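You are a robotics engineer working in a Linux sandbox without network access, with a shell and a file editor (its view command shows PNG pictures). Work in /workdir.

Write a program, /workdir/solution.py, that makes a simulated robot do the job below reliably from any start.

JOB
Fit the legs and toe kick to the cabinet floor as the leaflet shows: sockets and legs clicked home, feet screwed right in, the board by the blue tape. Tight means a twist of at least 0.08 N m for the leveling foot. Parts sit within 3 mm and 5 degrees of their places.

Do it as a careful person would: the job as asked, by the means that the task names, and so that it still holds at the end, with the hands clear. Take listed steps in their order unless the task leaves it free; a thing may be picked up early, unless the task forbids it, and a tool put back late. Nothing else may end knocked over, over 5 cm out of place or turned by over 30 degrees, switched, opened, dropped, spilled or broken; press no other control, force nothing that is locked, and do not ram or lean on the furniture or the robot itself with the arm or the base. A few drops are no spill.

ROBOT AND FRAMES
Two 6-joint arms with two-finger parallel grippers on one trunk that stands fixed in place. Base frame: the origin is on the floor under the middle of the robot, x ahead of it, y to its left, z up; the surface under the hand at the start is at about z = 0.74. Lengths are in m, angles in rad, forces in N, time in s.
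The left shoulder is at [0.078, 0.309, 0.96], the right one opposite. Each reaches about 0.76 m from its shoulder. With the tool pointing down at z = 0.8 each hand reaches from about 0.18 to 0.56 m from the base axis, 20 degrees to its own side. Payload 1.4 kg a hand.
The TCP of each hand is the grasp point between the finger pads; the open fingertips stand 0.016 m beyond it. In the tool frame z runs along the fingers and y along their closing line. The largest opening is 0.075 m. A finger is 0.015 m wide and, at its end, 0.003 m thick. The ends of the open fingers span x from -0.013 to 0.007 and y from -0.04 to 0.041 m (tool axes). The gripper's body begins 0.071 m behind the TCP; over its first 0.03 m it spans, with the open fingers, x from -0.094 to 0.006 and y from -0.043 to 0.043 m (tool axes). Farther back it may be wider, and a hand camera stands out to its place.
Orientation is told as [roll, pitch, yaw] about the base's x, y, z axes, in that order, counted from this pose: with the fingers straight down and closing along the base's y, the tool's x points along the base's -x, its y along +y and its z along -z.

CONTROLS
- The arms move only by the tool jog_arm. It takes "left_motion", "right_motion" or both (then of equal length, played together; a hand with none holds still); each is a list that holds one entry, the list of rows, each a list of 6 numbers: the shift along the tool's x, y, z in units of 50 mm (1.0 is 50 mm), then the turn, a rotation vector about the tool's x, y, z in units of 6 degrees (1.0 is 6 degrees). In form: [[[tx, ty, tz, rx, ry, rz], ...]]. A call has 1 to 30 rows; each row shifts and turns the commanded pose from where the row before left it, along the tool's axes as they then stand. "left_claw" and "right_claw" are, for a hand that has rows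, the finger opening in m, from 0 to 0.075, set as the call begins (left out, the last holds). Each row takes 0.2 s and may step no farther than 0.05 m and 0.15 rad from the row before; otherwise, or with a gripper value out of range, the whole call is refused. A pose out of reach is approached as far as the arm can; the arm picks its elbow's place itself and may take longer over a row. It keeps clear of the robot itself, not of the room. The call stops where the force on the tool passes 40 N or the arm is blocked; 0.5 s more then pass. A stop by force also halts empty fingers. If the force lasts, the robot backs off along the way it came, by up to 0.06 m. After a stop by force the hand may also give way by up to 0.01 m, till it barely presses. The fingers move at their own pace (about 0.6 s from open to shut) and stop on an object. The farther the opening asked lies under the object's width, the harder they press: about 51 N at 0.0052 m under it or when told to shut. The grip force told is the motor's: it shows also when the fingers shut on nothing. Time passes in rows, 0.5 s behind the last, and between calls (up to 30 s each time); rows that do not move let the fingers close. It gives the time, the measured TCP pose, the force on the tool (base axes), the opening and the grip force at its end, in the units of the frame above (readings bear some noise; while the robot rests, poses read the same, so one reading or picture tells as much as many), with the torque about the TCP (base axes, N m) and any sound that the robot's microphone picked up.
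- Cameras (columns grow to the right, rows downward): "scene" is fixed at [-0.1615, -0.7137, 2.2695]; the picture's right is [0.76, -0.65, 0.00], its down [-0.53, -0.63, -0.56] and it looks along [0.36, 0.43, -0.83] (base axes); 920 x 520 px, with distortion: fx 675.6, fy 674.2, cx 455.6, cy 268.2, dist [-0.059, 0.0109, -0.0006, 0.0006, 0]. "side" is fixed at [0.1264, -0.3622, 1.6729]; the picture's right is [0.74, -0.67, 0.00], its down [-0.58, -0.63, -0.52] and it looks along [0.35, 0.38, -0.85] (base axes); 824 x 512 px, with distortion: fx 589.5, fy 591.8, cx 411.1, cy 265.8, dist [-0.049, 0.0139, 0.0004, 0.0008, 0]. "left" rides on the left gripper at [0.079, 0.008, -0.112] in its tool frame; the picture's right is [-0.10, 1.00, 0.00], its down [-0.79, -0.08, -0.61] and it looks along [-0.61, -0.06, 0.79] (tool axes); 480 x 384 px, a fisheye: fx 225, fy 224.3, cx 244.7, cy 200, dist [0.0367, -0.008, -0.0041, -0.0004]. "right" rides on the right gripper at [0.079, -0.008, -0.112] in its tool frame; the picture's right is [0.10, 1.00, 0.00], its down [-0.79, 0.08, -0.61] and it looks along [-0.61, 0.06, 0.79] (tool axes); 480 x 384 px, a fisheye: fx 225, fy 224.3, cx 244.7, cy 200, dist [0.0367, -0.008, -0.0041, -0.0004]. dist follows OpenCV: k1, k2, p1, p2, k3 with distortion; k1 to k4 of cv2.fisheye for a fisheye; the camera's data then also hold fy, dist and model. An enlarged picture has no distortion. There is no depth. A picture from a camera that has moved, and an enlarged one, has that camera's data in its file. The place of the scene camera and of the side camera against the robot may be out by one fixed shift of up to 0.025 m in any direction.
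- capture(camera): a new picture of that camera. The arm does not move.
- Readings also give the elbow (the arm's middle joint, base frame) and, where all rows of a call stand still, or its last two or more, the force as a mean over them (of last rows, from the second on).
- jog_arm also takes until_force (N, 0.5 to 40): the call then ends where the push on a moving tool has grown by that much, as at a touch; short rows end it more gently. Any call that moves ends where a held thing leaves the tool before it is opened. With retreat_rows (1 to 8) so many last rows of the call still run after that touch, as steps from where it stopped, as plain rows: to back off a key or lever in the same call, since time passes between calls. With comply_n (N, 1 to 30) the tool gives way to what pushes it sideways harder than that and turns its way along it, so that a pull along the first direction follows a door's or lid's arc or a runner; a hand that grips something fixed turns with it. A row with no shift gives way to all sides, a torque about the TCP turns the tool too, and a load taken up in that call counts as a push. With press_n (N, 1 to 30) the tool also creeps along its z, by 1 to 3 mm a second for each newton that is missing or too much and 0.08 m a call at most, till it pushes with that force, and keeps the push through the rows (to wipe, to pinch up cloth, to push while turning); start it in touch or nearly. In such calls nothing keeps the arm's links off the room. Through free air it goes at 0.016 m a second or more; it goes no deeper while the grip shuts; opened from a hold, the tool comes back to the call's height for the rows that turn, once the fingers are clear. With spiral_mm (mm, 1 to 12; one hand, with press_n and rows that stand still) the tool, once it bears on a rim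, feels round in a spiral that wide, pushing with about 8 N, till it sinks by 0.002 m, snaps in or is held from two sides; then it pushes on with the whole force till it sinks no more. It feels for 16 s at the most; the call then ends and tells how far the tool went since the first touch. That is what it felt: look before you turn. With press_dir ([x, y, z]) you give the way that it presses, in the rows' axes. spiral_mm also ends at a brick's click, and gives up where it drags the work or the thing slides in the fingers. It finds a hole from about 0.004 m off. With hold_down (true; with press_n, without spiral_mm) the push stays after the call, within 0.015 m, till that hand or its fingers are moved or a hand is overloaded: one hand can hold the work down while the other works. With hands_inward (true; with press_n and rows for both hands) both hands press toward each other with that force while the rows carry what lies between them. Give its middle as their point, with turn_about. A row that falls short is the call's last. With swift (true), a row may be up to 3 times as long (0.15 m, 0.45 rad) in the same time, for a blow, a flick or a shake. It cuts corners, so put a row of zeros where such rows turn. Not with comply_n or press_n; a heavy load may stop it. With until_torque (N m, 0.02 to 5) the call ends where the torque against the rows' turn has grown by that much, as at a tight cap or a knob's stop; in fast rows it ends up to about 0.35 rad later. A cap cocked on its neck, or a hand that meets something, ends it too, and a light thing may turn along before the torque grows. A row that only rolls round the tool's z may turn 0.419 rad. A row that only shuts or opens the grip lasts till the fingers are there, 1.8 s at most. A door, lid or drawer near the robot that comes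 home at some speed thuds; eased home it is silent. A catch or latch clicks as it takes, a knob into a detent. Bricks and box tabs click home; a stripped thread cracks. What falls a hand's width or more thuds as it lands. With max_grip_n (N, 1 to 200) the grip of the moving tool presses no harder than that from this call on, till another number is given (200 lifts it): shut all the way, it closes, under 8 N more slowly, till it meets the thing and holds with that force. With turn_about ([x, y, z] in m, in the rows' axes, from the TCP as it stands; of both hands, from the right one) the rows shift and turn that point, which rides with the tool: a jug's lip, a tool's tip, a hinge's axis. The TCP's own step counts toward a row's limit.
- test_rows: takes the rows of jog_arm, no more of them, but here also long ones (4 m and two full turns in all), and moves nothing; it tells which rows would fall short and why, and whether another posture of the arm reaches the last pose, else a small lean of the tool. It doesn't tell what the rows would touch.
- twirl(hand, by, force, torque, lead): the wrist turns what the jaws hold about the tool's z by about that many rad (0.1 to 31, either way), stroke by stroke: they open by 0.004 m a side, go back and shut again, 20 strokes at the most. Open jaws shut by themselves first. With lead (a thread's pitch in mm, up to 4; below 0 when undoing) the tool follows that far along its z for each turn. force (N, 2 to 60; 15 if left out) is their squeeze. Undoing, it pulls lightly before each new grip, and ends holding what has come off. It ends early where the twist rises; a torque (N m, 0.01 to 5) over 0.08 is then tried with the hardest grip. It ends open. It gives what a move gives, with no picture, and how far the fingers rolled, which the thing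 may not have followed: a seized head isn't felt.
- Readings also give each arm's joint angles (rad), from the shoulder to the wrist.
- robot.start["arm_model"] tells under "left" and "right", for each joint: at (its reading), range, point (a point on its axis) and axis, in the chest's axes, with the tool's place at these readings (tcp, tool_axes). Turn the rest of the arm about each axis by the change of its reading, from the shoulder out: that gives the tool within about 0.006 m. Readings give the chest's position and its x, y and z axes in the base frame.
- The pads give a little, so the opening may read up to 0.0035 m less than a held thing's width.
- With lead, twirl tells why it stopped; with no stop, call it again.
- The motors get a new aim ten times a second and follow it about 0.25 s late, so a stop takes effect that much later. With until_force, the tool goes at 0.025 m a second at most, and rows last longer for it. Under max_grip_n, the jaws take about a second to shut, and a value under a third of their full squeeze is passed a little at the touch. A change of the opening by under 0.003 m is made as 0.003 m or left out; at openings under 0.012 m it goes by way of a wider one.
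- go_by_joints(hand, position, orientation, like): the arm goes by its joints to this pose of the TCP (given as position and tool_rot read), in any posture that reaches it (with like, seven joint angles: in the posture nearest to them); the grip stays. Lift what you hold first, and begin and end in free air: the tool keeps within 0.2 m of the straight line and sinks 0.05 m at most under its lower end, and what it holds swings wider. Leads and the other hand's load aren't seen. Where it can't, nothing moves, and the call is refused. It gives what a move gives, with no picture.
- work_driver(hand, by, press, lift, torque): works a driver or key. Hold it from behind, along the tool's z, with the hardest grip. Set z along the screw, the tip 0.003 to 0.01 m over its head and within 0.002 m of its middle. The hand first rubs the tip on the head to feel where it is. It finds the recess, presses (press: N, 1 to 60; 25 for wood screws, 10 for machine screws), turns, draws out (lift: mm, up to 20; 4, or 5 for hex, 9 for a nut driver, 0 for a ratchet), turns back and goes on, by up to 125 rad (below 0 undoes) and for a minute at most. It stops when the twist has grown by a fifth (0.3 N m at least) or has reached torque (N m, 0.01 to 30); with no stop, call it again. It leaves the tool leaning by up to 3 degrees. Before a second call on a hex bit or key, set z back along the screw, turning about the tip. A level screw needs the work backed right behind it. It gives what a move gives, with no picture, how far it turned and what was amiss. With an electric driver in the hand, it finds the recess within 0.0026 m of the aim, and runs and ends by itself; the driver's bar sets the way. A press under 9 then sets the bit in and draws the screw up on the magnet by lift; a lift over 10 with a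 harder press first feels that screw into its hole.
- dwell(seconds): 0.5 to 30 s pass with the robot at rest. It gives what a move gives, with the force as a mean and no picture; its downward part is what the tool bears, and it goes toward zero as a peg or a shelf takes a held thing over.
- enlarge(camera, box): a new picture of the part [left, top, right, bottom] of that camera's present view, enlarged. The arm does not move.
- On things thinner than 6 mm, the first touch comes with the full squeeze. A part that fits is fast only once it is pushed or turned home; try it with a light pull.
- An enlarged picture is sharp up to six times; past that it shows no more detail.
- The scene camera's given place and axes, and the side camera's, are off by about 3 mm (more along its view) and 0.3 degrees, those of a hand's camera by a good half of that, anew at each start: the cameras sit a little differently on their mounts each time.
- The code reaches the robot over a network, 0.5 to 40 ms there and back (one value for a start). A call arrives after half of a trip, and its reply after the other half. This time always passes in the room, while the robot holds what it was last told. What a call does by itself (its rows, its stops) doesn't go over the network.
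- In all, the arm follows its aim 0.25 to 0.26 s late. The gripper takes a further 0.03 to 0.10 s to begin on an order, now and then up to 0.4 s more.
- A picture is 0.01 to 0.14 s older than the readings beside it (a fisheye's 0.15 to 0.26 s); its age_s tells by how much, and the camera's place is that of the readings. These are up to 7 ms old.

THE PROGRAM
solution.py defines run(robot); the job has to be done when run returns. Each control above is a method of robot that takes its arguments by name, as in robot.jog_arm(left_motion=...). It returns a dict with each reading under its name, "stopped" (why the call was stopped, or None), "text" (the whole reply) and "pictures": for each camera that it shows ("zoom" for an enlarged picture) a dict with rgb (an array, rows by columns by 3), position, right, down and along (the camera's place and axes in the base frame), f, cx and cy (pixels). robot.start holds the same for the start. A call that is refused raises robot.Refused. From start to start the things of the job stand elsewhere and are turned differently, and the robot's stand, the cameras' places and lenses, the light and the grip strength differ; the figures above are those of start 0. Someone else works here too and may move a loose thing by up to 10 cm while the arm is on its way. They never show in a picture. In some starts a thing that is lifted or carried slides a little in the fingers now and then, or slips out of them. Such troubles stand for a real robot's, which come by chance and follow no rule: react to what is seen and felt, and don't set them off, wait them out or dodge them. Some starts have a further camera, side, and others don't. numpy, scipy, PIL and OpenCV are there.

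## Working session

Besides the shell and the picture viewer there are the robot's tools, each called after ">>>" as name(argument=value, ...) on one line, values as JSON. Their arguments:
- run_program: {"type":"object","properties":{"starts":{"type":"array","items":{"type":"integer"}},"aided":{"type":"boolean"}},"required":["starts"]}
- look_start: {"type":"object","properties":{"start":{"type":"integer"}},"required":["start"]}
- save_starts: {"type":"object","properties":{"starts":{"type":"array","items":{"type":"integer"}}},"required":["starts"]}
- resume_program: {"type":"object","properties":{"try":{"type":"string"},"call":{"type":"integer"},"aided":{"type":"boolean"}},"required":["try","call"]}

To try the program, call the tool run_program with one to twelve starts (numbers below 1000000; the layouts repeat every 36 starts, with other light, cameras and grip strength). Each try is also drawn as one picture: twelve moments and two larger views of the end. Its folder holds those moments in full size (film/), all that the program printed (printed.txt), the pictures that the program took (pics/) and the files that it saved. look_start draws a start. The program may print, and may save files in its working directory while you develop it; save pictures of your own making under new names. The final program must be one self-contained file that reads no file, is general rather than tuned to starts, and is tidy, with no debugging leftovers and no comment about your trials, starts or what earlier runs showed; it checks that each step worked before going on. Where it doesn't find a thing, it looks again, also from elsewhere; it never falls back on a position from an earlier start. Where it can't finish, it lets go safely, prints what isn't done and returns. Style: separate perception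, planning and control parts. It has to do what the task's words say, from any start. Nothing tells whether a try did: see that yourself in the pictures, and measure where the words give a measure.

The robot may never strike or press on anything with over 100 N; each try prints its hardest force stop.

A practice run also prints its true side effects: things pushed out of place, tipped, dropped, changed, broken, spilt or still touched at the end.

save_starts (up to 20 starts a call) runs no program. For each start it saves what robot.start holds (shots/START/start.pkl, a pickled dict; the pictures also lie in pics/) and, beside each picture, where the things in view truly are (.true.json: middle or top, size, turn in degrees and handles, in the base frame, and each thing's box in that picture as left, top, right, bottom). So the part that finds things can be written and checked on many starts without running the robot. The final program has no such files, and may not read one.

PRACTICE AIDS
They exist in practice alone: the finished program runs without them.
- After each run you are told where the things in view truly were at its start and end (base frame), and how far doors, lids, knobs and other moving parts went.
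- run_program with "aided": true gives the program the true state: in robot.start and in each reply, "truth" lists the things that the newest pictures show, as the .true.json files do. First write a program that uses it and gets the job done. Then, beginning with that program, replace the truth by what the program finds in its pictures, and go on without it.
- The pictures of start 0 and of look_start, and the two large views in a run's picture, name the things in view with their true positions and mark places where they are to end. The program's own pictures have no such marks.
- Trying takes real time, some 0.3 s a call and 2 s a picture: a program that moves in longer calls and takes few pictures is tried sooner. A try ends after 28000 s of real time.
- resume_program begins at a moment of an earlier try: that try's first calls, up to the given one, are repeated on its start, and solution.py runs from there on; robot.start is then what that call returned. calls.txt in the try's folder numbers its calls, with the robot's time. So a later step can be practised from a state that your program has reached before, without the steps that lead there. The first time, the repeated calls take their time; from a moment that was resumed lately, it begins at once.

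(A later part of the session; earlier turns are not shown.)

>>> run_program(starts=[187,197,181,183,190,191,195,198,202,204,207,209], aided=true)

```text
start 187: the program ran to its end; ended at 4239 s after 2514 calls; force stops 0; side effects: none; picture: runs/063_start187/film.png
truly, at the start (base frame, m): cabinet floor middle [0.379, 0.379, 0.749], turned -44.0 degrees; toe kick clip middle [0.576, 0.111, 0.755], turned 66.0 degrees; toe kick clip middle [0.765, 0.227, 0.755], turned 27.0 degrees; toe kick board middle [0.506, 0.563, 0.784], turned -39.0 degrees; leg socket middle [0.095, 0.502, 0.763], turned -45.0 degrees; cabinet leg middle [-0.008, 0.547, 0.756], turned 7.0 degrees; leveling foot middle [0.51, 0.047, 0.759], turned -8.0 degrees; leg socket middle [0.155, 0.563, 0.763], turned -45.0 degrees; cabinet leg middle [0.065, 0.614, 0.756], turned -97.0 degrees; leveling foot middle [0.689, 0.084, 0.759], turned -14.0 degrees; leg socket middle [0.215, 0.623, 0.763], turned -45.0 degrees; cabinet leg middle [0.127, 0.66, 0.756], turned 29.0 degrees; leveling foot middle [0.594, 0.244, 0.759], turned -45.0 degrees; leg socket middle [0.275, 0.683, 0.763], turned -45.0 degrees; cabinet leg middle [0.222, 0.736, 0.756], turned 73.0 degrees; leveling foot middle [0.625, 0.01, 0.759], turned 39.0 degrees
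truly, at the end (base frame, m): cabinet floor middle [0.38, 0.38, 0.749], turned -45.0 degrees; toe kick clip middle [0.553, 0.336, 0.778], turned -44.0 degrees; toe kick clip middle [0.333, 0.553, 0.779], turned -48.0 degrees; toe kick board middle [0.464, 0.464, 0.81], turned -45.0 degrees; leg socket middle [0.324, 0.544, 0.767], turned -50.0 degrees; cabinet leg middle [0.436, 0.216, 0.803], turned 58.0 degrees; leveling foot middle [0.545, 0.328, 0.838], turned 21.0 degrees; leg socket middle [0.436, 0.216, 0.767], turned 54.0 degrees; cabinet leg middle [0.324, 0.545, 0.803], turned -51.0 degrees; leveling foot middle [0.215, 0.433, 0.838], turned -97.0 degrees; leg socket middle [0.545, 0.327, 0.767], turned -4.0 degrees; cabinet leg middle [0.545, 0.327, 0.803], turned 141.0 degrees; leveling foot middle [0.436, 0.216, 0.838], turned 112.0 degrees; leg socket middle [0.215, 0.433, 0.767], turned 87.0 degrees; cabinet leg middle [0.215, 0.433, 0.803], turned 76.0 degrees; leveling foot middle [0.324, 0.545, 0.838], turned 106.0 degrees
Setback: the hand has strayed from the foot.
Setback: the board leans in its clips.
Setback: the board leans in its clips.
Setback: the board leans in its clips.
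Setback: the board leans in its clips.
Setback: the board leans in its clips.
Setback: the board leans in its clips.
Setback: the board leans in its clips.
Setback: the board leans in its clips.
Not done: the board.
t 4239 n 2514 fitted 14

start 197: the program ran to its end; ended at 2429 s after 1649 calls; force stops 2, the hardest at 46 N; side effects: none; picture: runs/063_start197/film.png
truly, at the start (base frame, m): cabinet floor middle [0.223, 0.473, 0.749], turned -43.0 degrees; toe kick clip middle [0.444, 0.18, 0.755], turned 179.0 degrees; toe kick clip middle [0.526, 0.253, 0.755], turned 176.0 degrees; toe kick board middle [0.352, 0.593, 0.784], turned -45.0 degrees; leg socket middle [-0.09, 0.557, 0.762], turned 44.0 degrees; cabinet leg middle [-0.107, 0.65, 0.756], turned -121.0 degrees; leveling foot middle [0.333, 0.194, 0.759], turned -45.0 degrees; leg socket middle [0.014, 0.633, 0.763], turned -45.0 degrees; cabinet leg middle [-0.023, 0.707, 0.756], turned -23.0 degrees; leveling foot middle [0.64, 0.212, 0.759], turned -119.0 degrees; leg socket middle [0.074, 0.693, 0.763], turned -45.0 degrees; cabinet leg middle [0.011, 0.772, 0.756], turned -94.0 degrees; leveling foot middle [0.415, 0.084, 0.759], turned -137.0 degrees; leg socket middle [0.134, 0.753, 0.763], turned -45.0 degrees; cabinet leg middle [0.101, 0.845, 0.756], turned -79.0 degrees; leveling foot middle [0.647, 0.456, 0.759], turned -67.0 degrees
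truly, at the end (base frame, m): cabinet floor middle [0.213, 0.464, 0.749], turned -47.0 degrees; toe kick clip middle [0.383, 0.414, 0.778], turned -43.0 degrees; toe kick clip middle [0.17, 0.638, 0.778], turned -48.0 degrees; toe kick board middle [0.352, 0.592, 0.784], turned -45.0 degrees; leg socket middle [0.263, 0.298, 0.767], turned -123.0 degrees; cabinet leg middle [0.376, 0.405, 0.803], turned -176.0 degrees; leveling foot middle [0.376, 0.405, 0.838], turned -56.0 degrees; leg socket middle [0.163, 0.631, 0.767], turned -51.0 degrees; cabinet leg middle [0.263, 0.298, 0.803], turned 49.0 degrees; leveling foot middle [0.046, 0.616, 0.761], turned -48.0 degrees; leg socket middle [0.376, 0.405, 0.767], turned -85.0 degrees; cabinet leg middle [0.049, 0.523, 0.803], turned -3.0 degrees; leveling foot middle [0.163, 0.631, 0.838], turned -38.0 degrees; leg socket middle [0.049, 0.523, 0.767], turned 175.0 degrees; cabinet leg middle [0.163, 0.631, 0.803], turned 164.0 degrees; leveling foot middle [0.049, 0.523, 0.838], turned 126.0 degrees
Setback: the leg did not go right home.
Setback: a leg is not where it was.
Setback: a leg is not where it was.
Setback: a leg is not where it was.
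Setback: the leg in the hand can't be made out.
Setback: the foot did not go right home.
Setback: a foot is not where it was.
Setback: the foot did not come up with the hand.
Setback: a foot is not where it was.
Setback: a foot is not where it was.
Setback: a foot is not where it was.
Setback: the foot did not come up with the hand.
Setback: a foot is not where it was.
Setback: a foot is not where it was.
Setback: a foot is not where it was.
Not done: the foot at the right plain hole.
Not done: the board.
t 2429 n 1649 fitted 13

start 181: the program ran to its end; ended at 2067 s after 1371 calls; force stops 1, the hardest at 44 N; side effects: none; picture: runs/063_start181/film.png
truly, at the start (base frame, m): cabinet floor middle [0.369, 0.237, 0.749], turned -89.0 degrees; toe kick clip middle [0.267, -0.13, 0.755], turned 165.0 degrees; toe kick clip middle [0.398, -0.156, 0.755], turned -74.0 degrees; toe kick board middle [0.568, 0.22, 0.784], turned -90.0 degrees; leg socket middle [0.272, 0.488, 0.763], turned -90.0 degrees; cabinet leg middle [0.241, 0.551, 0.756], turned -175.0 degrees; leveling foot middle [0.301, -0.224, 0.759], turned -151.0 degrees; leg socket middle [0.358, 0.488, 0.763], turned -90.0 degrees; cabinet leg middle [0.336, 0.586, 0.756], turned 44.0 degrees; leveling foot middle [0.357, -0.048, 0.759], turned -90.0 degrees; leg socket middle [0.443, 0.488, 0.763], turned -90.0 degrees; cabinet leg middle [0.467, 0.577, 0.756], turned 71.0 degrees; leveling foot middle [0.553, -0.149, 0.759], turned 47.0 degrees; leg socket middle [0.528, 0.488, 0.763], turned -90.0 degrees; cabinet leg middle [0.541, 0.564, 0.756], turned 70.0 degrees; leveling foot middle [0.577, -0.04, 0.759], turned 72.0 degrees
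truly, at the end (base frame, m): cabinet floor middle [0.368, 0.238, 0.749], turned -90.0 degrees; toe kick clip middle [0.458, 0.083, 0.778], turned -90.0 degrees; toe kick clip middle [0.458, 0.393, 0.778], turned -91.0 degrees; toe kick board middle [0.485, 0.239, 0.811], turned -90.0 degrees; leg socket middle [0.29, 0.083, 0.767], turned 9.0 degrees; cabinet leg middle [0.446, 0.083, 0.803], turned 150.0 degrees; leveling foot middle [0.446, 0.393, 0.838], turned -65.0 degrees; leg socket middle [0.446, 0.393, 0.767], turned -91.0 degrees; cabinet leg middle [0.446, 0.393, 0.803], turned -103.0 degrees; leveling foot middle [0.446, 0.083, 0.838], turned -96.0 degrees; leg socket middle [0.446, 0.083, 0.767], turned -97.0 degrees; cabinet leg middle [0.29, 0.083, 0.803], turned -95.0 degrees; leveling foot middle [0.29, 0.083, 0.838], turned -102.0 degrees; leg socket middle [0.289, 0.392, 0.767], turned -30.0 degrees; cabinet leg middle [0.288, 0.392, 0.804], turned 73.0 degrees; leveling foot middle [0.286, 0.391, 0.839], turned -50.0 degrees
Setback: the left arm did not get through (stopped in row 20 (left hand): the held thing left the tool; the commanded pose is now the measured one).
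Setback: a foot is not where it was.
Setback: the hand has strayed from the foot.
Setback: the hand has strayed from the foot.
Done: the sockets, clips, legs, feet and the board are fitted.
t 2067 n 1371 fitted 15

start 183: the program ran to its end; ended at 586 s after 397 calls; force stops 0; side effects: none; picture: runs/063_start183/film.png
truly, at the start (base frame, m): cabinet floor middle [0.383, 0.055, 0.749], turned -87.0 degrees; toe kick clip middle [0.271, -0.418, 0.755], turned -102.0 degrees; toe kick clip middle [0.543, -0.375, 0.755], turned 107.0 degrees; toe kick board middle [0.568, 0.07, 0.784], turned -90.0 degrees; leg socket middle [0.273, 0.338, 0.763], turned -90.0 degrees; cabinet leg middle [0.261, 0.465, 0.756], turned 109.0 degrees; leveling foot middle [0.406, -0.282, 0.759], turned 16.0 degrees; leg socket middle [0.358, 0.338, 0.763], turned -90.0 degrees; cabinet leg middle [0.334, 0.46, 0.756], turned 107.0 degrees; leveling foot middle [0.232, -0.288, 0.759], turned 132.0 degrees; leg socket middle [0.443, 0.338, 0.763], turned -90.0 degrees; cabinet leg middle [0.446, 0.453, 0.756], turned 4.0 degrees; leveling foot middle [0.424, -0.418, 0.759], turned 27.0 degrees; leg socket middle [0.528, 0.338, 0.763], turned -90.0 degrees; cabinet leg middle [0.652, 0.464, 0.756], turned 12.0 degrees; leveling foot middle [0.588, -0.248, 0.759], turned -113.0 degrees
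truly, at the end (base frame, m): cabinet floor middle [0.383, 0.055, 0.749], turned -87.0 degrees; toe kick clip middle [0.481, -0.095, 0.778], turned -83.0 degrees; toe kick clip middle [0.464, 0.216, 0.778], turned -83.0 degrees; toe kick board middle [0.568, 0.07, 0.784], turned -90.0 degrees; leg socket middle [0.313, -0.105, 0.767], turned 134.0 degrees; cabinet leg middle [0.261, 0.465, 0.756], turned 109.0 degrees; leveling foot middle [0.406, -0.282, 0.759], turned 16.0 degrees; leg socket middle [0.452, 0.214, 0.767], turned -103.0 degrees; cabinet leg middle [0.334, 0.46, 0.756], turned 107.0 degrees; leveling foot middle [0.232, -0.288, 0.759], turned 132.0 degrees; leg socket middle [0.469, -0.096, 0.767], turned -138.0 degrees; cabinet leg middle [0.446, 0.453, 0.756], turned 4.0 degrees; leveling foot middle [0.424, -0.418, 0.759], turned 27.0 degrees; leg socket middle [0.296, 0.205, 0.767], turned -170.0 degrees; cabinet leg middle [0.652, 0.464, 0.756], turned 12.0 degrees; leveling foot middle [0.588, -0.248, 0.759], turned -113.0 degrees
Setback: a leg is not where it was.
Setback: a leg is not where it was.
Setback: a leg is not where it was.
Setback: a leg is not where it was.
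Setback: a leg is not where it was.
Setback: a leg is not where it was.
Setback: a leg is not where it was.
Setback: a leg is not where it was.
Not done: the leg at the right tape-side hole.
Not done: the leg at the left tape-side hole.
Not done: the leg at the right plain hole.
Not done: the leg at the left plain hole.
Not done: the foot at the right tape-side hole.
Not done: the foot at the left tape-side hole.
Not done: the foot at the right plain hole.
Not done: the foot at the left plain hole.
Not done: the board.
t 586 n 397 fitted 6

start 190: the program ran to its end; ended at 2366 s after 1502 calls; force stops 0; side effects: none; picture: runs/063_start190/film.png
truly, at the start (base frame, m): cabinet floor middle [0.479, 0.01, 0.749], turned -94.0 degrees; toe kick clip middle [0.37, -0.42, 0.755], turned 125.0 degrees; toe kick clip middle [0.63, -0.323, 0.755], turned -83.0 degrees; toe kick board middle [0.668, 0.02, 0.784], turned -90.0 degrees; leg socket middle [0.372, 0.288, 0.763], turned -90.0 degrees; cabinet leg middle [0.385, 0.361, 0.756], turned -176.0 degrees; leveling foot middle [0.495, -0.326, 0.759], turned -34.0 degrees; leg socket middle [0.458, 0.288, 0.763], turned -90.0 degrees; cabinet leg middle [0.463, 0.35, 0.78], turned -84.0 degrees; leveling foot middle [0.458, -0.248, 0.759], turned -90.0 degrees; leg socket middle [0.543, 0.288, 0.763], turned -90.0 degrees; cabinet leg middle [0.549, 0.392, 0.756], turned -39.0 degrees; leveling foot middle [0.727, -0.411, 0.759], turned 170.0 degrees; leg socket middle [0.628, 0.288, 0.763], turned -90.0 degrees; cabinet leg middle [0.647, 0.373, 0.78], turned -96.0 degrees; leveling foot middle [0.471, -0.42, 0.759], turned 48.0 degrees
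truly, at the end (base frame, m): cabinet floor middle [0.451, 0.013, 0.749], turned -94.0 degrees; toe kick clip middle [0.552, 0.161, 0.778], turned -95.0 degrees; toe kick clip middle [0.531, -0.148, 0.778], turned -94.0 degrees; toe kick board middle [0.567, 0.005, 0.811], turned -94.0 degrees; leg socket middle [0.518, -0.147, 0.767], turned -160.0 degrees; cabinet leg middle [0.384, 0.173, 0.803], turned -102.0 degrees; leveling foot middle [0.518, -0.147, 0.838], turned -19.0 degrees; leg socket middle [0.384, 0.173, 0.767], turned 117.0 degrees; cabinet leg middle [0.54, 0.162, 0.803], turned -110.0 degrees; leveling foot middle [0.54, 0.162, 0.838], turned -64.0 degrees; leg socket middle [0.54, 0.162, 0.767], turned -110.0 degrees; cabinet leg middle [0.363, -0.137, 0.803], turned -83.0 degrees; leveling foot middle [0.363, -0.137, 0.838], turned 14.0 degrees; leg socket middle [0.363, -0.137, 0.767], turned 19.0 degrees; cabinet leg middle [0.518, -0.147, 0.803], turned -149.0 degrees; leveling foot middle [0.384, 0.173, 0.838], turned -67.0 degrees
Setback: a clip lies otherwise than it seemed.
Setback: the hand has strayed from the foot.
Setback: the hand has strayed from the foot.
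Done: the sockets, clips, legs, feet and the board are fitted.
t 2366 n 1502 fitted 15

start 191: the program ran to its end; ended at 3308 s after 1938 calls; force stops 0; side effects: none; picture: runs/063_start191/film.png
truly, at the start (base frame, m): cabinet floor middle [0.38, 0.276, 0.749], turned -89.0 degrees; toe kick clip middle [0.33, -0.102, 0.755], turned -80.0 degrees; toe kick clip middle [0.447, -0.115, 0.755], turned -105.0 degrees; toe kick board middle [0.567, 0.281, 0.784], turned -90.0 degrees; leg socket middle [0.273, 0.538, 0.763], turned -90.0 degrees; cabinet leg middle [0.249, 0.644, 0.756], turned -5.0 degrees; leveling foot middle [0.445, -0.206, 0.759], turned -47.0 degrees; leg socket middle [0.358, 0.538, 0.763], turned -90.0 degrees; cabinet leg middle [0.367, 0.622, 0.756], turned 22.0 degrees; leveling foot middle [0.638, 0.022, 0.759], turned -5.0 degrees; leg socket middle [0.443, 0.538, 0.763], turned -90.0 degrees; cabinet leg middle [0.479, 0.603, 0.756], turned 115.0 degrees; leveling foot middle [0.229, -0.004, 0.759], turned 121.0 degrees; leg socket middle [0.528, 0.538, 0.763], turned -90.0 degrees; cabinet leg middle [0.597, 0.616, 0.756], turned -76.0 degrees; leveling foot middle [0.61, -0.122, 0.759], turned -61.0 degrees
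truly, at the end (base frame, m): cabinet floor middle [0.376, 0.276, 0.749], turned -90.0 degrees; toe kick clip middle [0.467, 0.12, 0.78], turned -93.0 degrees; toe kick clip middle [0.467, 0.43, 0.78], turned -91.0 degrees; toe kick board middle [0.499, 0.274, 0.809], turned -90.0 degrees; leg socket middle [0.455, 0.43, 0.767], turned -91.0 degrees; cabinet leg middle [0.456, 0.12, 0.804], turned -172.0 degrees; leveling foot middle [0.455, 0.43, 0.838], turned 8.0 degrees; leg socket middle [0.454, 0.12, 0.768], turned 177.0 degrees; cabinet leg middle [0.296, 0.121, 0.804], turned -87.0 degrees; leveling foot middle [0.297, 0.43, 0.839], turned -141.0 degrees; leg socket middle [0.297, 0.121, 0.767], turned 55.0 degrees; cabinet leg middle [0.455, 0.43, 0.803], turned -33.0 degrees; leveling foot middle [0.458, 0.12, 0.84], turned -179.0 degrees; leg socket middle [0.298, 0.431, 0.767], turned 101.0 degrees; cabinet leg middle [0.297, 0.431, 0.804], turned 89.0 degrees; leveling foot middle [0.296, 0.121, 0.839], turned 140.0 degrees
Setback: the hand has strayed from the foot.
Setback: the right arm fell short of its goal.
Setback: the right arm fell short of its goal.
Setback: the board leans in its clips.
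Setback: the right arm fell short of its goal.
Setback: the board leans in its clips.
Setback: the right arm fell short of its goal.
Setback: the board leans in its clips.
Setback: the board leans in its clips.
Not done: the board.
t 3308 n 1938 fitted 14

start 195: the program ran to its end; ended at 3793 s after 2149 calls; force stops 0; side effects: none; picture: runs/063_start195/film.png
truly, at the start (base frame, m): cabinet floor middle [0.496, 0.189, 0.749], turned -91.0 degrees; toe kick clip middle [0.454, -0.182, 0.755], turned 163.0 degrees; toe kick clip middle [0.458, -0.296, 0.755], turned -93.0 degrees; toe kick board middle [0.668, 0.17, 0.784], turned -90.0 degrees; leg socket middle [0.373, 0.438, 0.763], turned -90.0 degrees; cabinet leg middle [0.369, 0.509, 0.756], turned 4.0 degrees; leveling foot middle [0.364, -0.132, 0.759], turned 102.0 degrees; leg socket middle [0.458, 0.438, 0.763], turned -90.0 degrees; cabinet leg middle [0.497, 0.501, 0.78], turned -112.0 degrees; leveling foot middle [0.457, -0.098, 0.759], turned -90.0 degrees; leg socket middle [0.543, 0.438, 0.763], turned -90.0 degrees; cabinet leg middle [0.648, 0.503, 0.756], turned 170.0 degrees; leveling foot middle [0.571, -0.172, 0.759], turned 90.0 degrees; leg socket middle [0.628, 0.438, 0.763], turned -90.0 degrees; cabinet leg middle [0.566, 0.515, 0.756], turned -76.0 degrees; leveling foot middle [0.646, -0.242, 0.759], turned -113.0 degrees
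truly, at the end (base frame, m): cabinet floor middle [0.465, 0.188, 0.749], turned -92.0 degrees; toe kick clip middle [0.56, 0.342, 0.778], turned -88.0 degrees; toe kick clip middle [0.551, 0.031, 0.778], turned -93.0 degrees; toe kick board middle [0.583, 0.184, 0.81], turned -91.0 degrees; leg socket middle [0.539, 0.031, 0.767], turned -140.0 degrees; cabinet leg middle [0.547, 0.341, 0.803], turned -140.0 degrees; leveling foot middle [0.547, 0.341, 0.838], turned -167.0 degrees; leg socket middle [0.547, 0.341, 0.767], turned -118.0 degrees; cabinet leg middle [0.54, 0.031, 0.804], turned -164.0 degrees; leveling foot middle [0.541, 0.031, 0.839], turned -97.0 degrees; leg socket middle [0.382, 0.035, 0.767], turned -89.0 degrees; cabinet leg middle [0.382, 0.035, 0.804], turned 46.0 degrees; leveling foot middle [0.381, 0.035, 0.839], turned -82.0 degrees; leg socket middle [0.39, 0.345, 0.768], turned 63.0 degrees; cabinet leg middle [0.388, 0.344, 0.805], turned -111.0 degrees; leveling foot middle [0.386, 0.343, 0.84], turned 119.0 degrees
Setback: a leg is not where it was.
Setback: a leg is not where it was.
Setback: a leg is not where it was.
Setback: a leg is not where it was.
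Setback: the hand has strayed from the foot.
Setback: the right arm fell short of its goal.
Setback: the board leans in its clips.
Setback: the board leans in its clips.
Setback: the board is not in its channels.
Setback: the board leans in its clips.
Setback: the board leans in its clips.
Setback: the board leans in its clips.
Setback: the board leans in its clips.
Not done: the board.
t 3793 n 2149 fitted 14

start 198: the program ran to its end; ended at 3880 s after 2224 calls; force stops 0; side effects: none; picture: runs/063_start198/film.png
truly, at the start (base frame, m): cabinet floor middle [0.493, 0.105, 0.749], turned -89.0 degrees; toe kick clip middle [0.389, -0.309, 0.755], turned -34.0 degrees; toe kick clip middle [0.556, -0.208, 0.755], turned 146.0 degrees; toe kick board middle [0.668, 0.12, 0.784], turned -90.0 degrees; leg socket middle [0.334, 0.383, 0.762], turned 125.0 degrees; cabinet leg middle [0.383, 0.526, 0.756], turned 134.0 degrees; leveling foot middle [0.661, -0.159, 0.759], turned 123.0 degrees; leg socket middle [0.431, 0.434, 0.761], turned -134.0 degrees; cabinet leg middle [0.474, 0.497, 0.756], turned 109.0 degrees; leveling foot middle [0.332, -0.164, 0.759], turned 175.0 degrees; leg socket middle [0.548, 0.436, 0.762], turned -177.0 degrees; cabinet leg middle [0.546, 0.498, 0.756], turned 3.0 degrees; leveling foot middle [0.486, -0.305, 0.759], turned 71.0 degrees; leg socket middle [0.628, 0.388, 0.763], turned -90.0 degrees; cabinet leg middle [0.653, 0.479, 0.756], turned 120.0 degrees; leveling foot middle [0.671, -0.303, 0.759], turned 22.0 degrees
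truly, at the end (base frame, m): cabinet floor middle [0.462, 0.107, 0.749], turned -90.0 degrees; toe kick clip middle [0.562, -0.047, 0.784], turned -88.0 degrees; toe kick clip middle [0.552, 0.263, 0.78], turned -88.0 degrees; toe kick board middle [0.591, 0.106, 0.808], turned -88.0 degrees; leg socket middle [0.54, 0.262, 0.767], turned -178.0 degrees; cabinet leg middle [0.54, 0.262, 0.804], turned -150.0 degrees; leveling foot middle [0.382, 0.262, 0.838], turned -14.0 degrees; leg socket middle [0.547, -0.047, 0.777], turned 101.0 degrees; cabinet leg middle [0.559, -0.047, 0.811], turned 155.0 degrees; leveling foot middle [0.541, 0.262, 0.839], turned 170.0 degrees; leg socket middle [0.384, -0.048, 0.767], turned -60.0 degrees; cabinet leg middle [0.384, -0.048, 0.803], turned -11.0 degrees; leveling foot middle [0.57, -0.046, 0.844], turned 71.0 degrees; leg socket middle [0.383, 0.262, 0.767], turned 72.0 degrees; cabinet leg middle [0.383, 0.262, 0.803], turned 114.0 degrees; leveling foot middle [0.384, -0.048, 0.838], turned -140.0 degrees
Setback: the cabinet floor is not where it was.
Setback: a leg is not where it was.
Setback: the right arm fell short of its goal.
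Setback: the board leans in its clips.
Setback: the board leans in its clips.
Setback: the board leans in its clips.
Setback: the board leans in its clips.
Setback: the board leans in its clips.
Setback: the board leans in its clips.
Setback: the board leans in its clips.
Not done: the board.
t 3880 n 2224 fitted 14

start 202: the program ran to its end; ended at 2004 s after 1294 calls; force stops 0; side effects: none; picture: runs/063_start202/film.png
truly, at the start (base frame, m): cabinet floor middle [0.421, 0.059, 0.749], turned -89.0 degrees; toe kick clip middle [0.365, -0.403, 0.755], turned -40.0 degrees; toe kick clip middle [0.487, -0.399, 0.755], turned -107.0 degrees; toe kick board middle [0.618, 0.07, 0.784], turned -90.0 degrees; leg socket middle [0.323, 0.338, 0.763], turned -90.0 degrees; cabinet leg middle [0.306, 0.44, 0.756], turned 122.0 degrees; leveling foot middle [0.322, -0.198, 0.759], turned -90.0 degrees; leg socket middle [0.408, 0.338, 0.763], turned -90.0 degrees; cabinet leg middle [0.371, 0.433, 0.756], turned -96.0 degrees; leveling foot middle [0.598, -0.284, 0.759], turned -106.0 degrees; leg socket middle [0.493, 0.338, 0.763], turned -90.0 degrees; cabinet leg middle [0.475, 0.432, 0.756], turned -173.0 degrees; leveling foot middle [0.316, -0.281, 0.759], turned -154.0 degrees; leg socket middle [0.578, 0.338, 0.763], turned -90.0 degrees; cabinet leg middle [0.712, 0.366, 0.756], turned 127.0 degrees; leveling foot middle [0.429, -0.26, 0.759], turned 53.0 degrees
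truly, at the end (base frame, m): cabinet floor middle [0.417, 0.059, 0.749], turned -88.0 degrees; toe kick clip middle [0.503, 0.217, 0.778], turned -89.0 degrees; toe kick clip middle [0.511, -0.093, 0.778], turned -88.0 degrees; toe kick board middle [0.533, 0.061, 0.811], turned -88.0 degrees; leg socket middle [0.491, 0.216, 0.767], turned -79.0 degrees; cabinet leg middle [0.499, -0.094, 0.803], turned 154.0 degrees; leveling foot middle [0.491, 0.216, 0.838], turned -72.0 degrees; leg socket middle [0.343, -0.098, 0.767], turned 118.0 degrees; cabinet leg middle [0.491, 0.216, 0.803], turned -167.0 degrees; leveling foot middle [0.335, 0.212, 0.838], turned 117.0 degrees; leg socket middle [0.335, 0.212, 0.767], turned 45.0 degrees; cabinet leg middle [0.343, -0.098, 0.803], turned 13.0 degrees; leveling foot middle [0.499, -0.094, 0.838], turned -127.0 degrees; leg socket middle [0.499, -0.094, 0.767], turned -139.0 degrees; cabinet leg middle [0.335, 0.212, 0.803], turned 94.0 degrees; leveling foot middle [0.343, -0.098, 0.838], turned -160.0 degrees
Done: the sockets, clips, legs, feet and the board are fitted.
t 2004 n 1294 fitted 15

start 204: the program ran to its end; ended at 2234 s after 1446 calls; force stops 0; side effects: none; picture: runs/063_start204/film.png
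truly, at the start (base frame, m): cabinet floor middle [0.438, 0.051, 0.749], turned -90.0 degrees; toe kick clip middle [0.424, -0.394, 0.755], turned -23.0 degrees; toe kick clip middle [0.6, -0.33, 0.755], turned 86.0 degrees; toe kick board middle [0.618, 0.07, 0.784], turned -90.0 degrees; leg socket middle [0.331, 0.375, 0.762], turned 162.0 degrees; cabinet leg middle [0.382, 0.482, 0.756], turned -12.0 degrees; leveling foot middle [0.278, -0.226, 0.759], turned -123.0 degrees; leg socket middle [0.408, 0.338, 0.763], turned -90.0 degrees; cabinet leg middle [0.421, 0.412, 0.756], turned -179.0 degrees; leveling foot middle [0.33, -0.364, 0.759], turned 105.0 degrees; leg socket middle [0.493, 0.338, 0.763], turned -90.0 degrees; cabinet leg middle [0.522, 0.478, 0.756], turned 12.0 degrees; leveling foot middle [0.492, -0.198, 0.759], turned -90.0 degrees; leg socket middle [0.578, 0.338, 0.763], turned -90.0 degrees; cabinet leg middle [0.552, 0.413, 0.756], turned 17.0 degrees; leveling foot middle [0.713, -0.169, 0.759], turned 73.0 degrees
truly, at the end (base frame, m): cabinet floor middle [0.43, 0.05, 0.749], turned -89.0 degrees; toe kick clip middle [0.522, -0.104, 0.778], turned -88.0 degrees; toe kick clip middle [0.518, 0.206, 0.778], turned -90.0 degrees; toe kick board middle [0.546, 0.053, 0.811], turned -89.0 degrees; leg socket middle [0.354, -0.106, 0.767], turned 129.0 degrees; cabinet leg middle [0.51, -0.104, 0.803], turned 93.0 degrees; leveling foot middle [0.506, 0.206, 0.838], turned -40.0 degrees; leg socket middle [0.506, 0.206, 0.767], turned -166.0 degrees; cabinet leg middle [0.506, 0.206, 0.803], turned -92.0 degrees; leveling foot middle [0.354, -0.106, 0.838], turned -157.0 degrees; leg socket middle [0.51, -0.104, 0.767],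 turned -132.0 degrees; cabinet leg middle [0.354, -0.106, 0.803], turned -107.0 degrees; leveling foot middle [0.51, -0.104, 0.838], turned -81.0 degrees; leg socket middle [0.35, 0.204, 0.767], turned 68.0 degrees; cabinet leg middle [0.35, 0.204, 0.803], turned 46.0 degrees; leveling foot middle [0.35, 0.203, 0.838], turned -68.0 degrees
Setback: the hand has strayed from the foot.
Setback: the hand has strayed from the foot.
Setback: the hand has strayed from the foot.
Done: the sockets, clips, legs, feet and the board are fitted.
t 2234 n 1446 fitted 15

start 207: the program ran to its end; ended at 2011 s after 1381 calls; force stops 0; side effects: none; picture: runs/063_start207/film.png
truly, at the start (base frame, m): cabinet floor middle [0.493, 0.021, 0.749], turned -89.0 degrees; toe kick clip middle [0.456, -0.447, 0.755], turned -106.0 degrees; toe kick clip middle [0.449, -0.358, 0.755], turned 101.0 degrees; toe kick board middle [0.695, 0.01, 0.784], turned -90.0 degrees; leg socket middle [0.373, 0.288, 0.763], turned -90.0 degrees; cabinet leg middle [0.344, 0.384, 0.756], turned 38.0 degrees; leveling foot middle [0.372, -0.248, 0.759], turned -90.0 degrees; leg socket middle [0.458, 0.288, 0.763], turned -90.0 degrees; cabinet leg middle [0.421, 0.391, 0.756], turned 37.0 degrees; leveling foot middle [0.667, -0.246, 0.759], turned 55.0 degrees; leg socket middle [0.549, 0.329, 0.761], turned 94.0 degrees; cabinet leg middle [0.513, 0.399, 0.756], turned 63.0 degrees; leveling foot middle [0.588, -0.385, 0.759], turned 59.0 degrees; leg socket middle [0.628, 0.288, 0.763], turned -90.0 degrees; cabinet leg middle [0.749, 0.336, 0.756], turned 176.0 degrees; leveling foot middle [0.346, -0.349, 0.759], turned 135.0 degrees
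truly, at the end (base frame, m): cabinet floor middle [0.459, 0.021, 0.749], turned -90.0 degrees; toe kick clip middle [0.55, -0.133, 0.778], turned -90.0 degrees; toe kick clip middle [0.547, 0.176, 0.778], turned -92.0 degrees; toe kick board middle [0.695, 0.01, 0.784], turned -90.0 degrees; leg socket middle [0.536, 0.177, 0.767], turned -108.0 degrees; cabinet leg middle [0.536, 0.177, 0.803], turned 131.0 degrees; leveling foot middle [0.538, -0.133, 0.838], turned -85.0 degrees; leg socket middle [0.382, -0.134, 0.767], turned 27.0 degrees; cabinet leg middle [0.538, -0.133, 0.803], turned 88.0 degrees; leveling foot middle [0.383, -0.135, 0.838], turned -112.0 degrees; leg socket middle [0.538, -0.133, 0.767], turned -23.0 degrees; cabinet leg middle [0.38, 0.176, 0.804], turned -127.0 degrees; leveling foot middle [0.566, 0.249, 0.766], turned -96.0 degrees; leg socket middle [0.38, 0.176, 0.767], turned -113.0 degrees; cabinet leg middle [0.382, -0.134, 0.803], turned -166.0 degrees; leveling foot middle [0.536, 0.177, 0.838], turned -119.0 degrees
Setback: the foot did not go right home.
Setback: a foot is not where it was.
Setback: a foot is not where it was.
Setback: a foot is not where it was.
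Setback: a foot is not where it was.
Setback: a foot is not where it was.
Setback: a foot is not where it was.
Setback: a foot is not where it was.
Setback: a foot is not where it was.
Setback: a foot is not where it was.
Not done: the foot at the left plain hole.
Not done: the board.
t 2011 n 1381 fitted 13

start 209: the program ran to its end; ended at 1699 s after 1100 calls; force stops 0; side effects: lg foot1 on the floor; picture: runs/063_start209/film.png
truly, at the start (base frame, m): cabinet floor middle [0.395, 0.113, 0.749], turned -90.0 degrees; toe kick clip middle [0.461, -0.367, 0.755], turned 60.0 degrees; toe kick clip middle [0.423, -0.241, 0.755], turned -99.0 degrees; toe kick board middle [0.613, 0.147, 0.784], turned -89.0 degrees; leg socket middle [0.229, 0.392, 0.762], turned 12.0 degrees; cabinet leg middle [0.275, 0.497, 0.756], turned 36.0 degrees; leveling foot middle [0.237, -0.168, 0.759], turned 139.0 degrees; leg socket middle [0.358, 0.388, 0.763], turned -90.0 degrees; cabinet leg middle [0.355, 0.483, 0.78], turned -90.0 degrees; leveling foot middle [0.235, -0.268, 0.759], turned -74.0 degrees; leg socket middle [0.443, 0.388, 0.763], turned -90.0 degrees; cabinet leg middle [0.425, 0.493, 0.756], turned -128.0 degrees; leveling foot middle [0.324, -0.307, 0.759], turned 108.0 degrees; leg socket middle [0.528, 0.388, 0.763], turned -90.0 degrees; cabinet leg middle [0.481, 0.492, 0.756], turned 59.0 degrees; leveling foot middle [0.571, -0.145, 0.759], turned 24.0 degrees
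truly, at the end (base frame, m): cabinet floor middle [0.396, 0.113, 0.749], turned -90.0 degrees; toe kick clip middle [0.486, -0.042, 0.778], turned -92.0 degrees; toe kick clip middle [0.485, 0.267, 0.778], turned -91.0 degrees; toe kick board middle [0.613, 0.147, 0.784], turned -89.0 degrees; leg socket middle [0.318, -0.043, 0.767], turned 89.0 degrees; cabinet leg middle [0.473, 0.268, 0.803], turned 146.0 degrees; leveling foot middle [0.473, 0.268, 0.838], turned 98.0 degrees; leg socket middle [0.473, 0.268, 0.767], turned -97.0 degrees; cabinet leg middle [0.474, -0.042, 0.803], turned -155.0 degrees; leveling foot middle [0.562, 0.307, 0.019], turned 40.0 degrees; leg socket middle [0.474, -0.042, 0.767], turned -149.0 degrees; cabinet leg middle [0.318, -0.043, 0.803], turned -151.0 degrees; leveling foot middle [0.318, -0.043, 0.838], turned -42.0 degrees; leg socket middle [0.318, 0.267, 0.768], turned -159.0 degrees; cabinet leg middle [0.32, 0.266, 0.805], turned -102.0 degrees; leveling foot middle [0.474, -0.042, 0.838], turned 37.0 degrees
Setback: the hand has strayed from the foot.
Setback: something is in the fingers' way to the foot.
Setback: the left arm fell short of its goal.
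Setback: the left arm fell short of its goal.
Setback: the left arm fell short of its goal.
Setback: something is in the fingers' way to the foot.
Setback: something is in the fingers' way to the foot.
Setback: something is in the fingers' way to the foot.
Setback: something is in the fingers' way to the foot.
Setback: the foot did not go right home.
Not done: the foot at the left plain hole.
Not done: the board.
t 1699 n 1100 fitted 13
```

```bash
cd /workdir && ls runs | tail -14 && cat lg.sh && for s in 183; do grep -n "Setback\|CHECKPOINT" runs/063_start$s/log.txt | cut -c1-200; done
```

```text
061_start55
062_start55
063_start181
063_start183
063_start187
063_start190
063_start191
063_start195
063_start197
063_start198
063_start202
063_start204
063_start207
063_start209
#!/bin/bash
# lg.sh run from to [see]
f=$(ls -d /workdir/runs/$1*|head -1)/log.txt
if [ -z "$4" ]; then awk -v a=$2 -v b=$3 '$1>=a && $1<=b' $f | grep -v -e " see " -e "CHECKP" -e back_off; else awk -v a=$2 -v b=$3 '$1>=a && $1<=b' $f; fi | sed -E 's/^ *([0-9]+) +[0-9.]+ +/\1 /; s/the force on the tool changed.*\| None/force/; s/^([0-9]+) ! .*(force)/\1 !\2/; s/ +/ /g; s/F\[ /F[/' | sed -E "s/socket\(/s(/g; s/leg\(/l(/g; s/foot\(/f(/g; s/clip\(/c(/g; s/cabinet floor/panel/; s/height_of_load/hgt/" | cut -c1-150
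21:  70  116.8 CHECKPOINT room
22:  70  116.8 CHECKPOINT socket right tape-side
55: 102  167.1 CHECKPOINT socket left tape-side
80: 128  199.0 CHECKPOINT socket right plain
111: 160  236.0 CHECKPOINT socket left plain
145: 196  278.2 CHECKPOINT clip right tape-side
177: 226  315.9 CHECKPOINT clip left tape-side
193: 244  354.1 CHECKPOINT clip left tape-side
225: 275  396.6 CHECKPOINT leg right tape-side
229: 284  409.4 PRINT Setback: a leg is not where it was.
235: 290  419.7 CHECKPOINT leg right tape-side
238: 299  432.8 PRINT Setback: a leg is not where it was.
244: 305  443.3 CHECKPOINT leg right tape-side
247: 315  458.4 PRINT Setback: a leg is not where it was.
253: 321  468.5 CHECKPOINT leg right tape-side
256: 331  483.2 PRINT Setback: a leg is not where it was.
262: 337  493.2 CHECKPOINT leg right tape-side
265: 346  506.1 PRINT Setback: a leg is not where it was.
271: 352  516.4 CHECKPOINT leg right tape-side
274: 361  530.0 PRINT Setback: a leg is not where it was.
280: 367  540.3 CHECKPOINT leg right tape-side
283: 376  553.9 PRINT Setback: a leg is not where it was.
289: 382  563.9 CHECKPOINT leg right tape-side
292: 391  577.6 PRINT Setback: a leg is not where it was.
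304: 397  585.7 CHECKPOINT end
```

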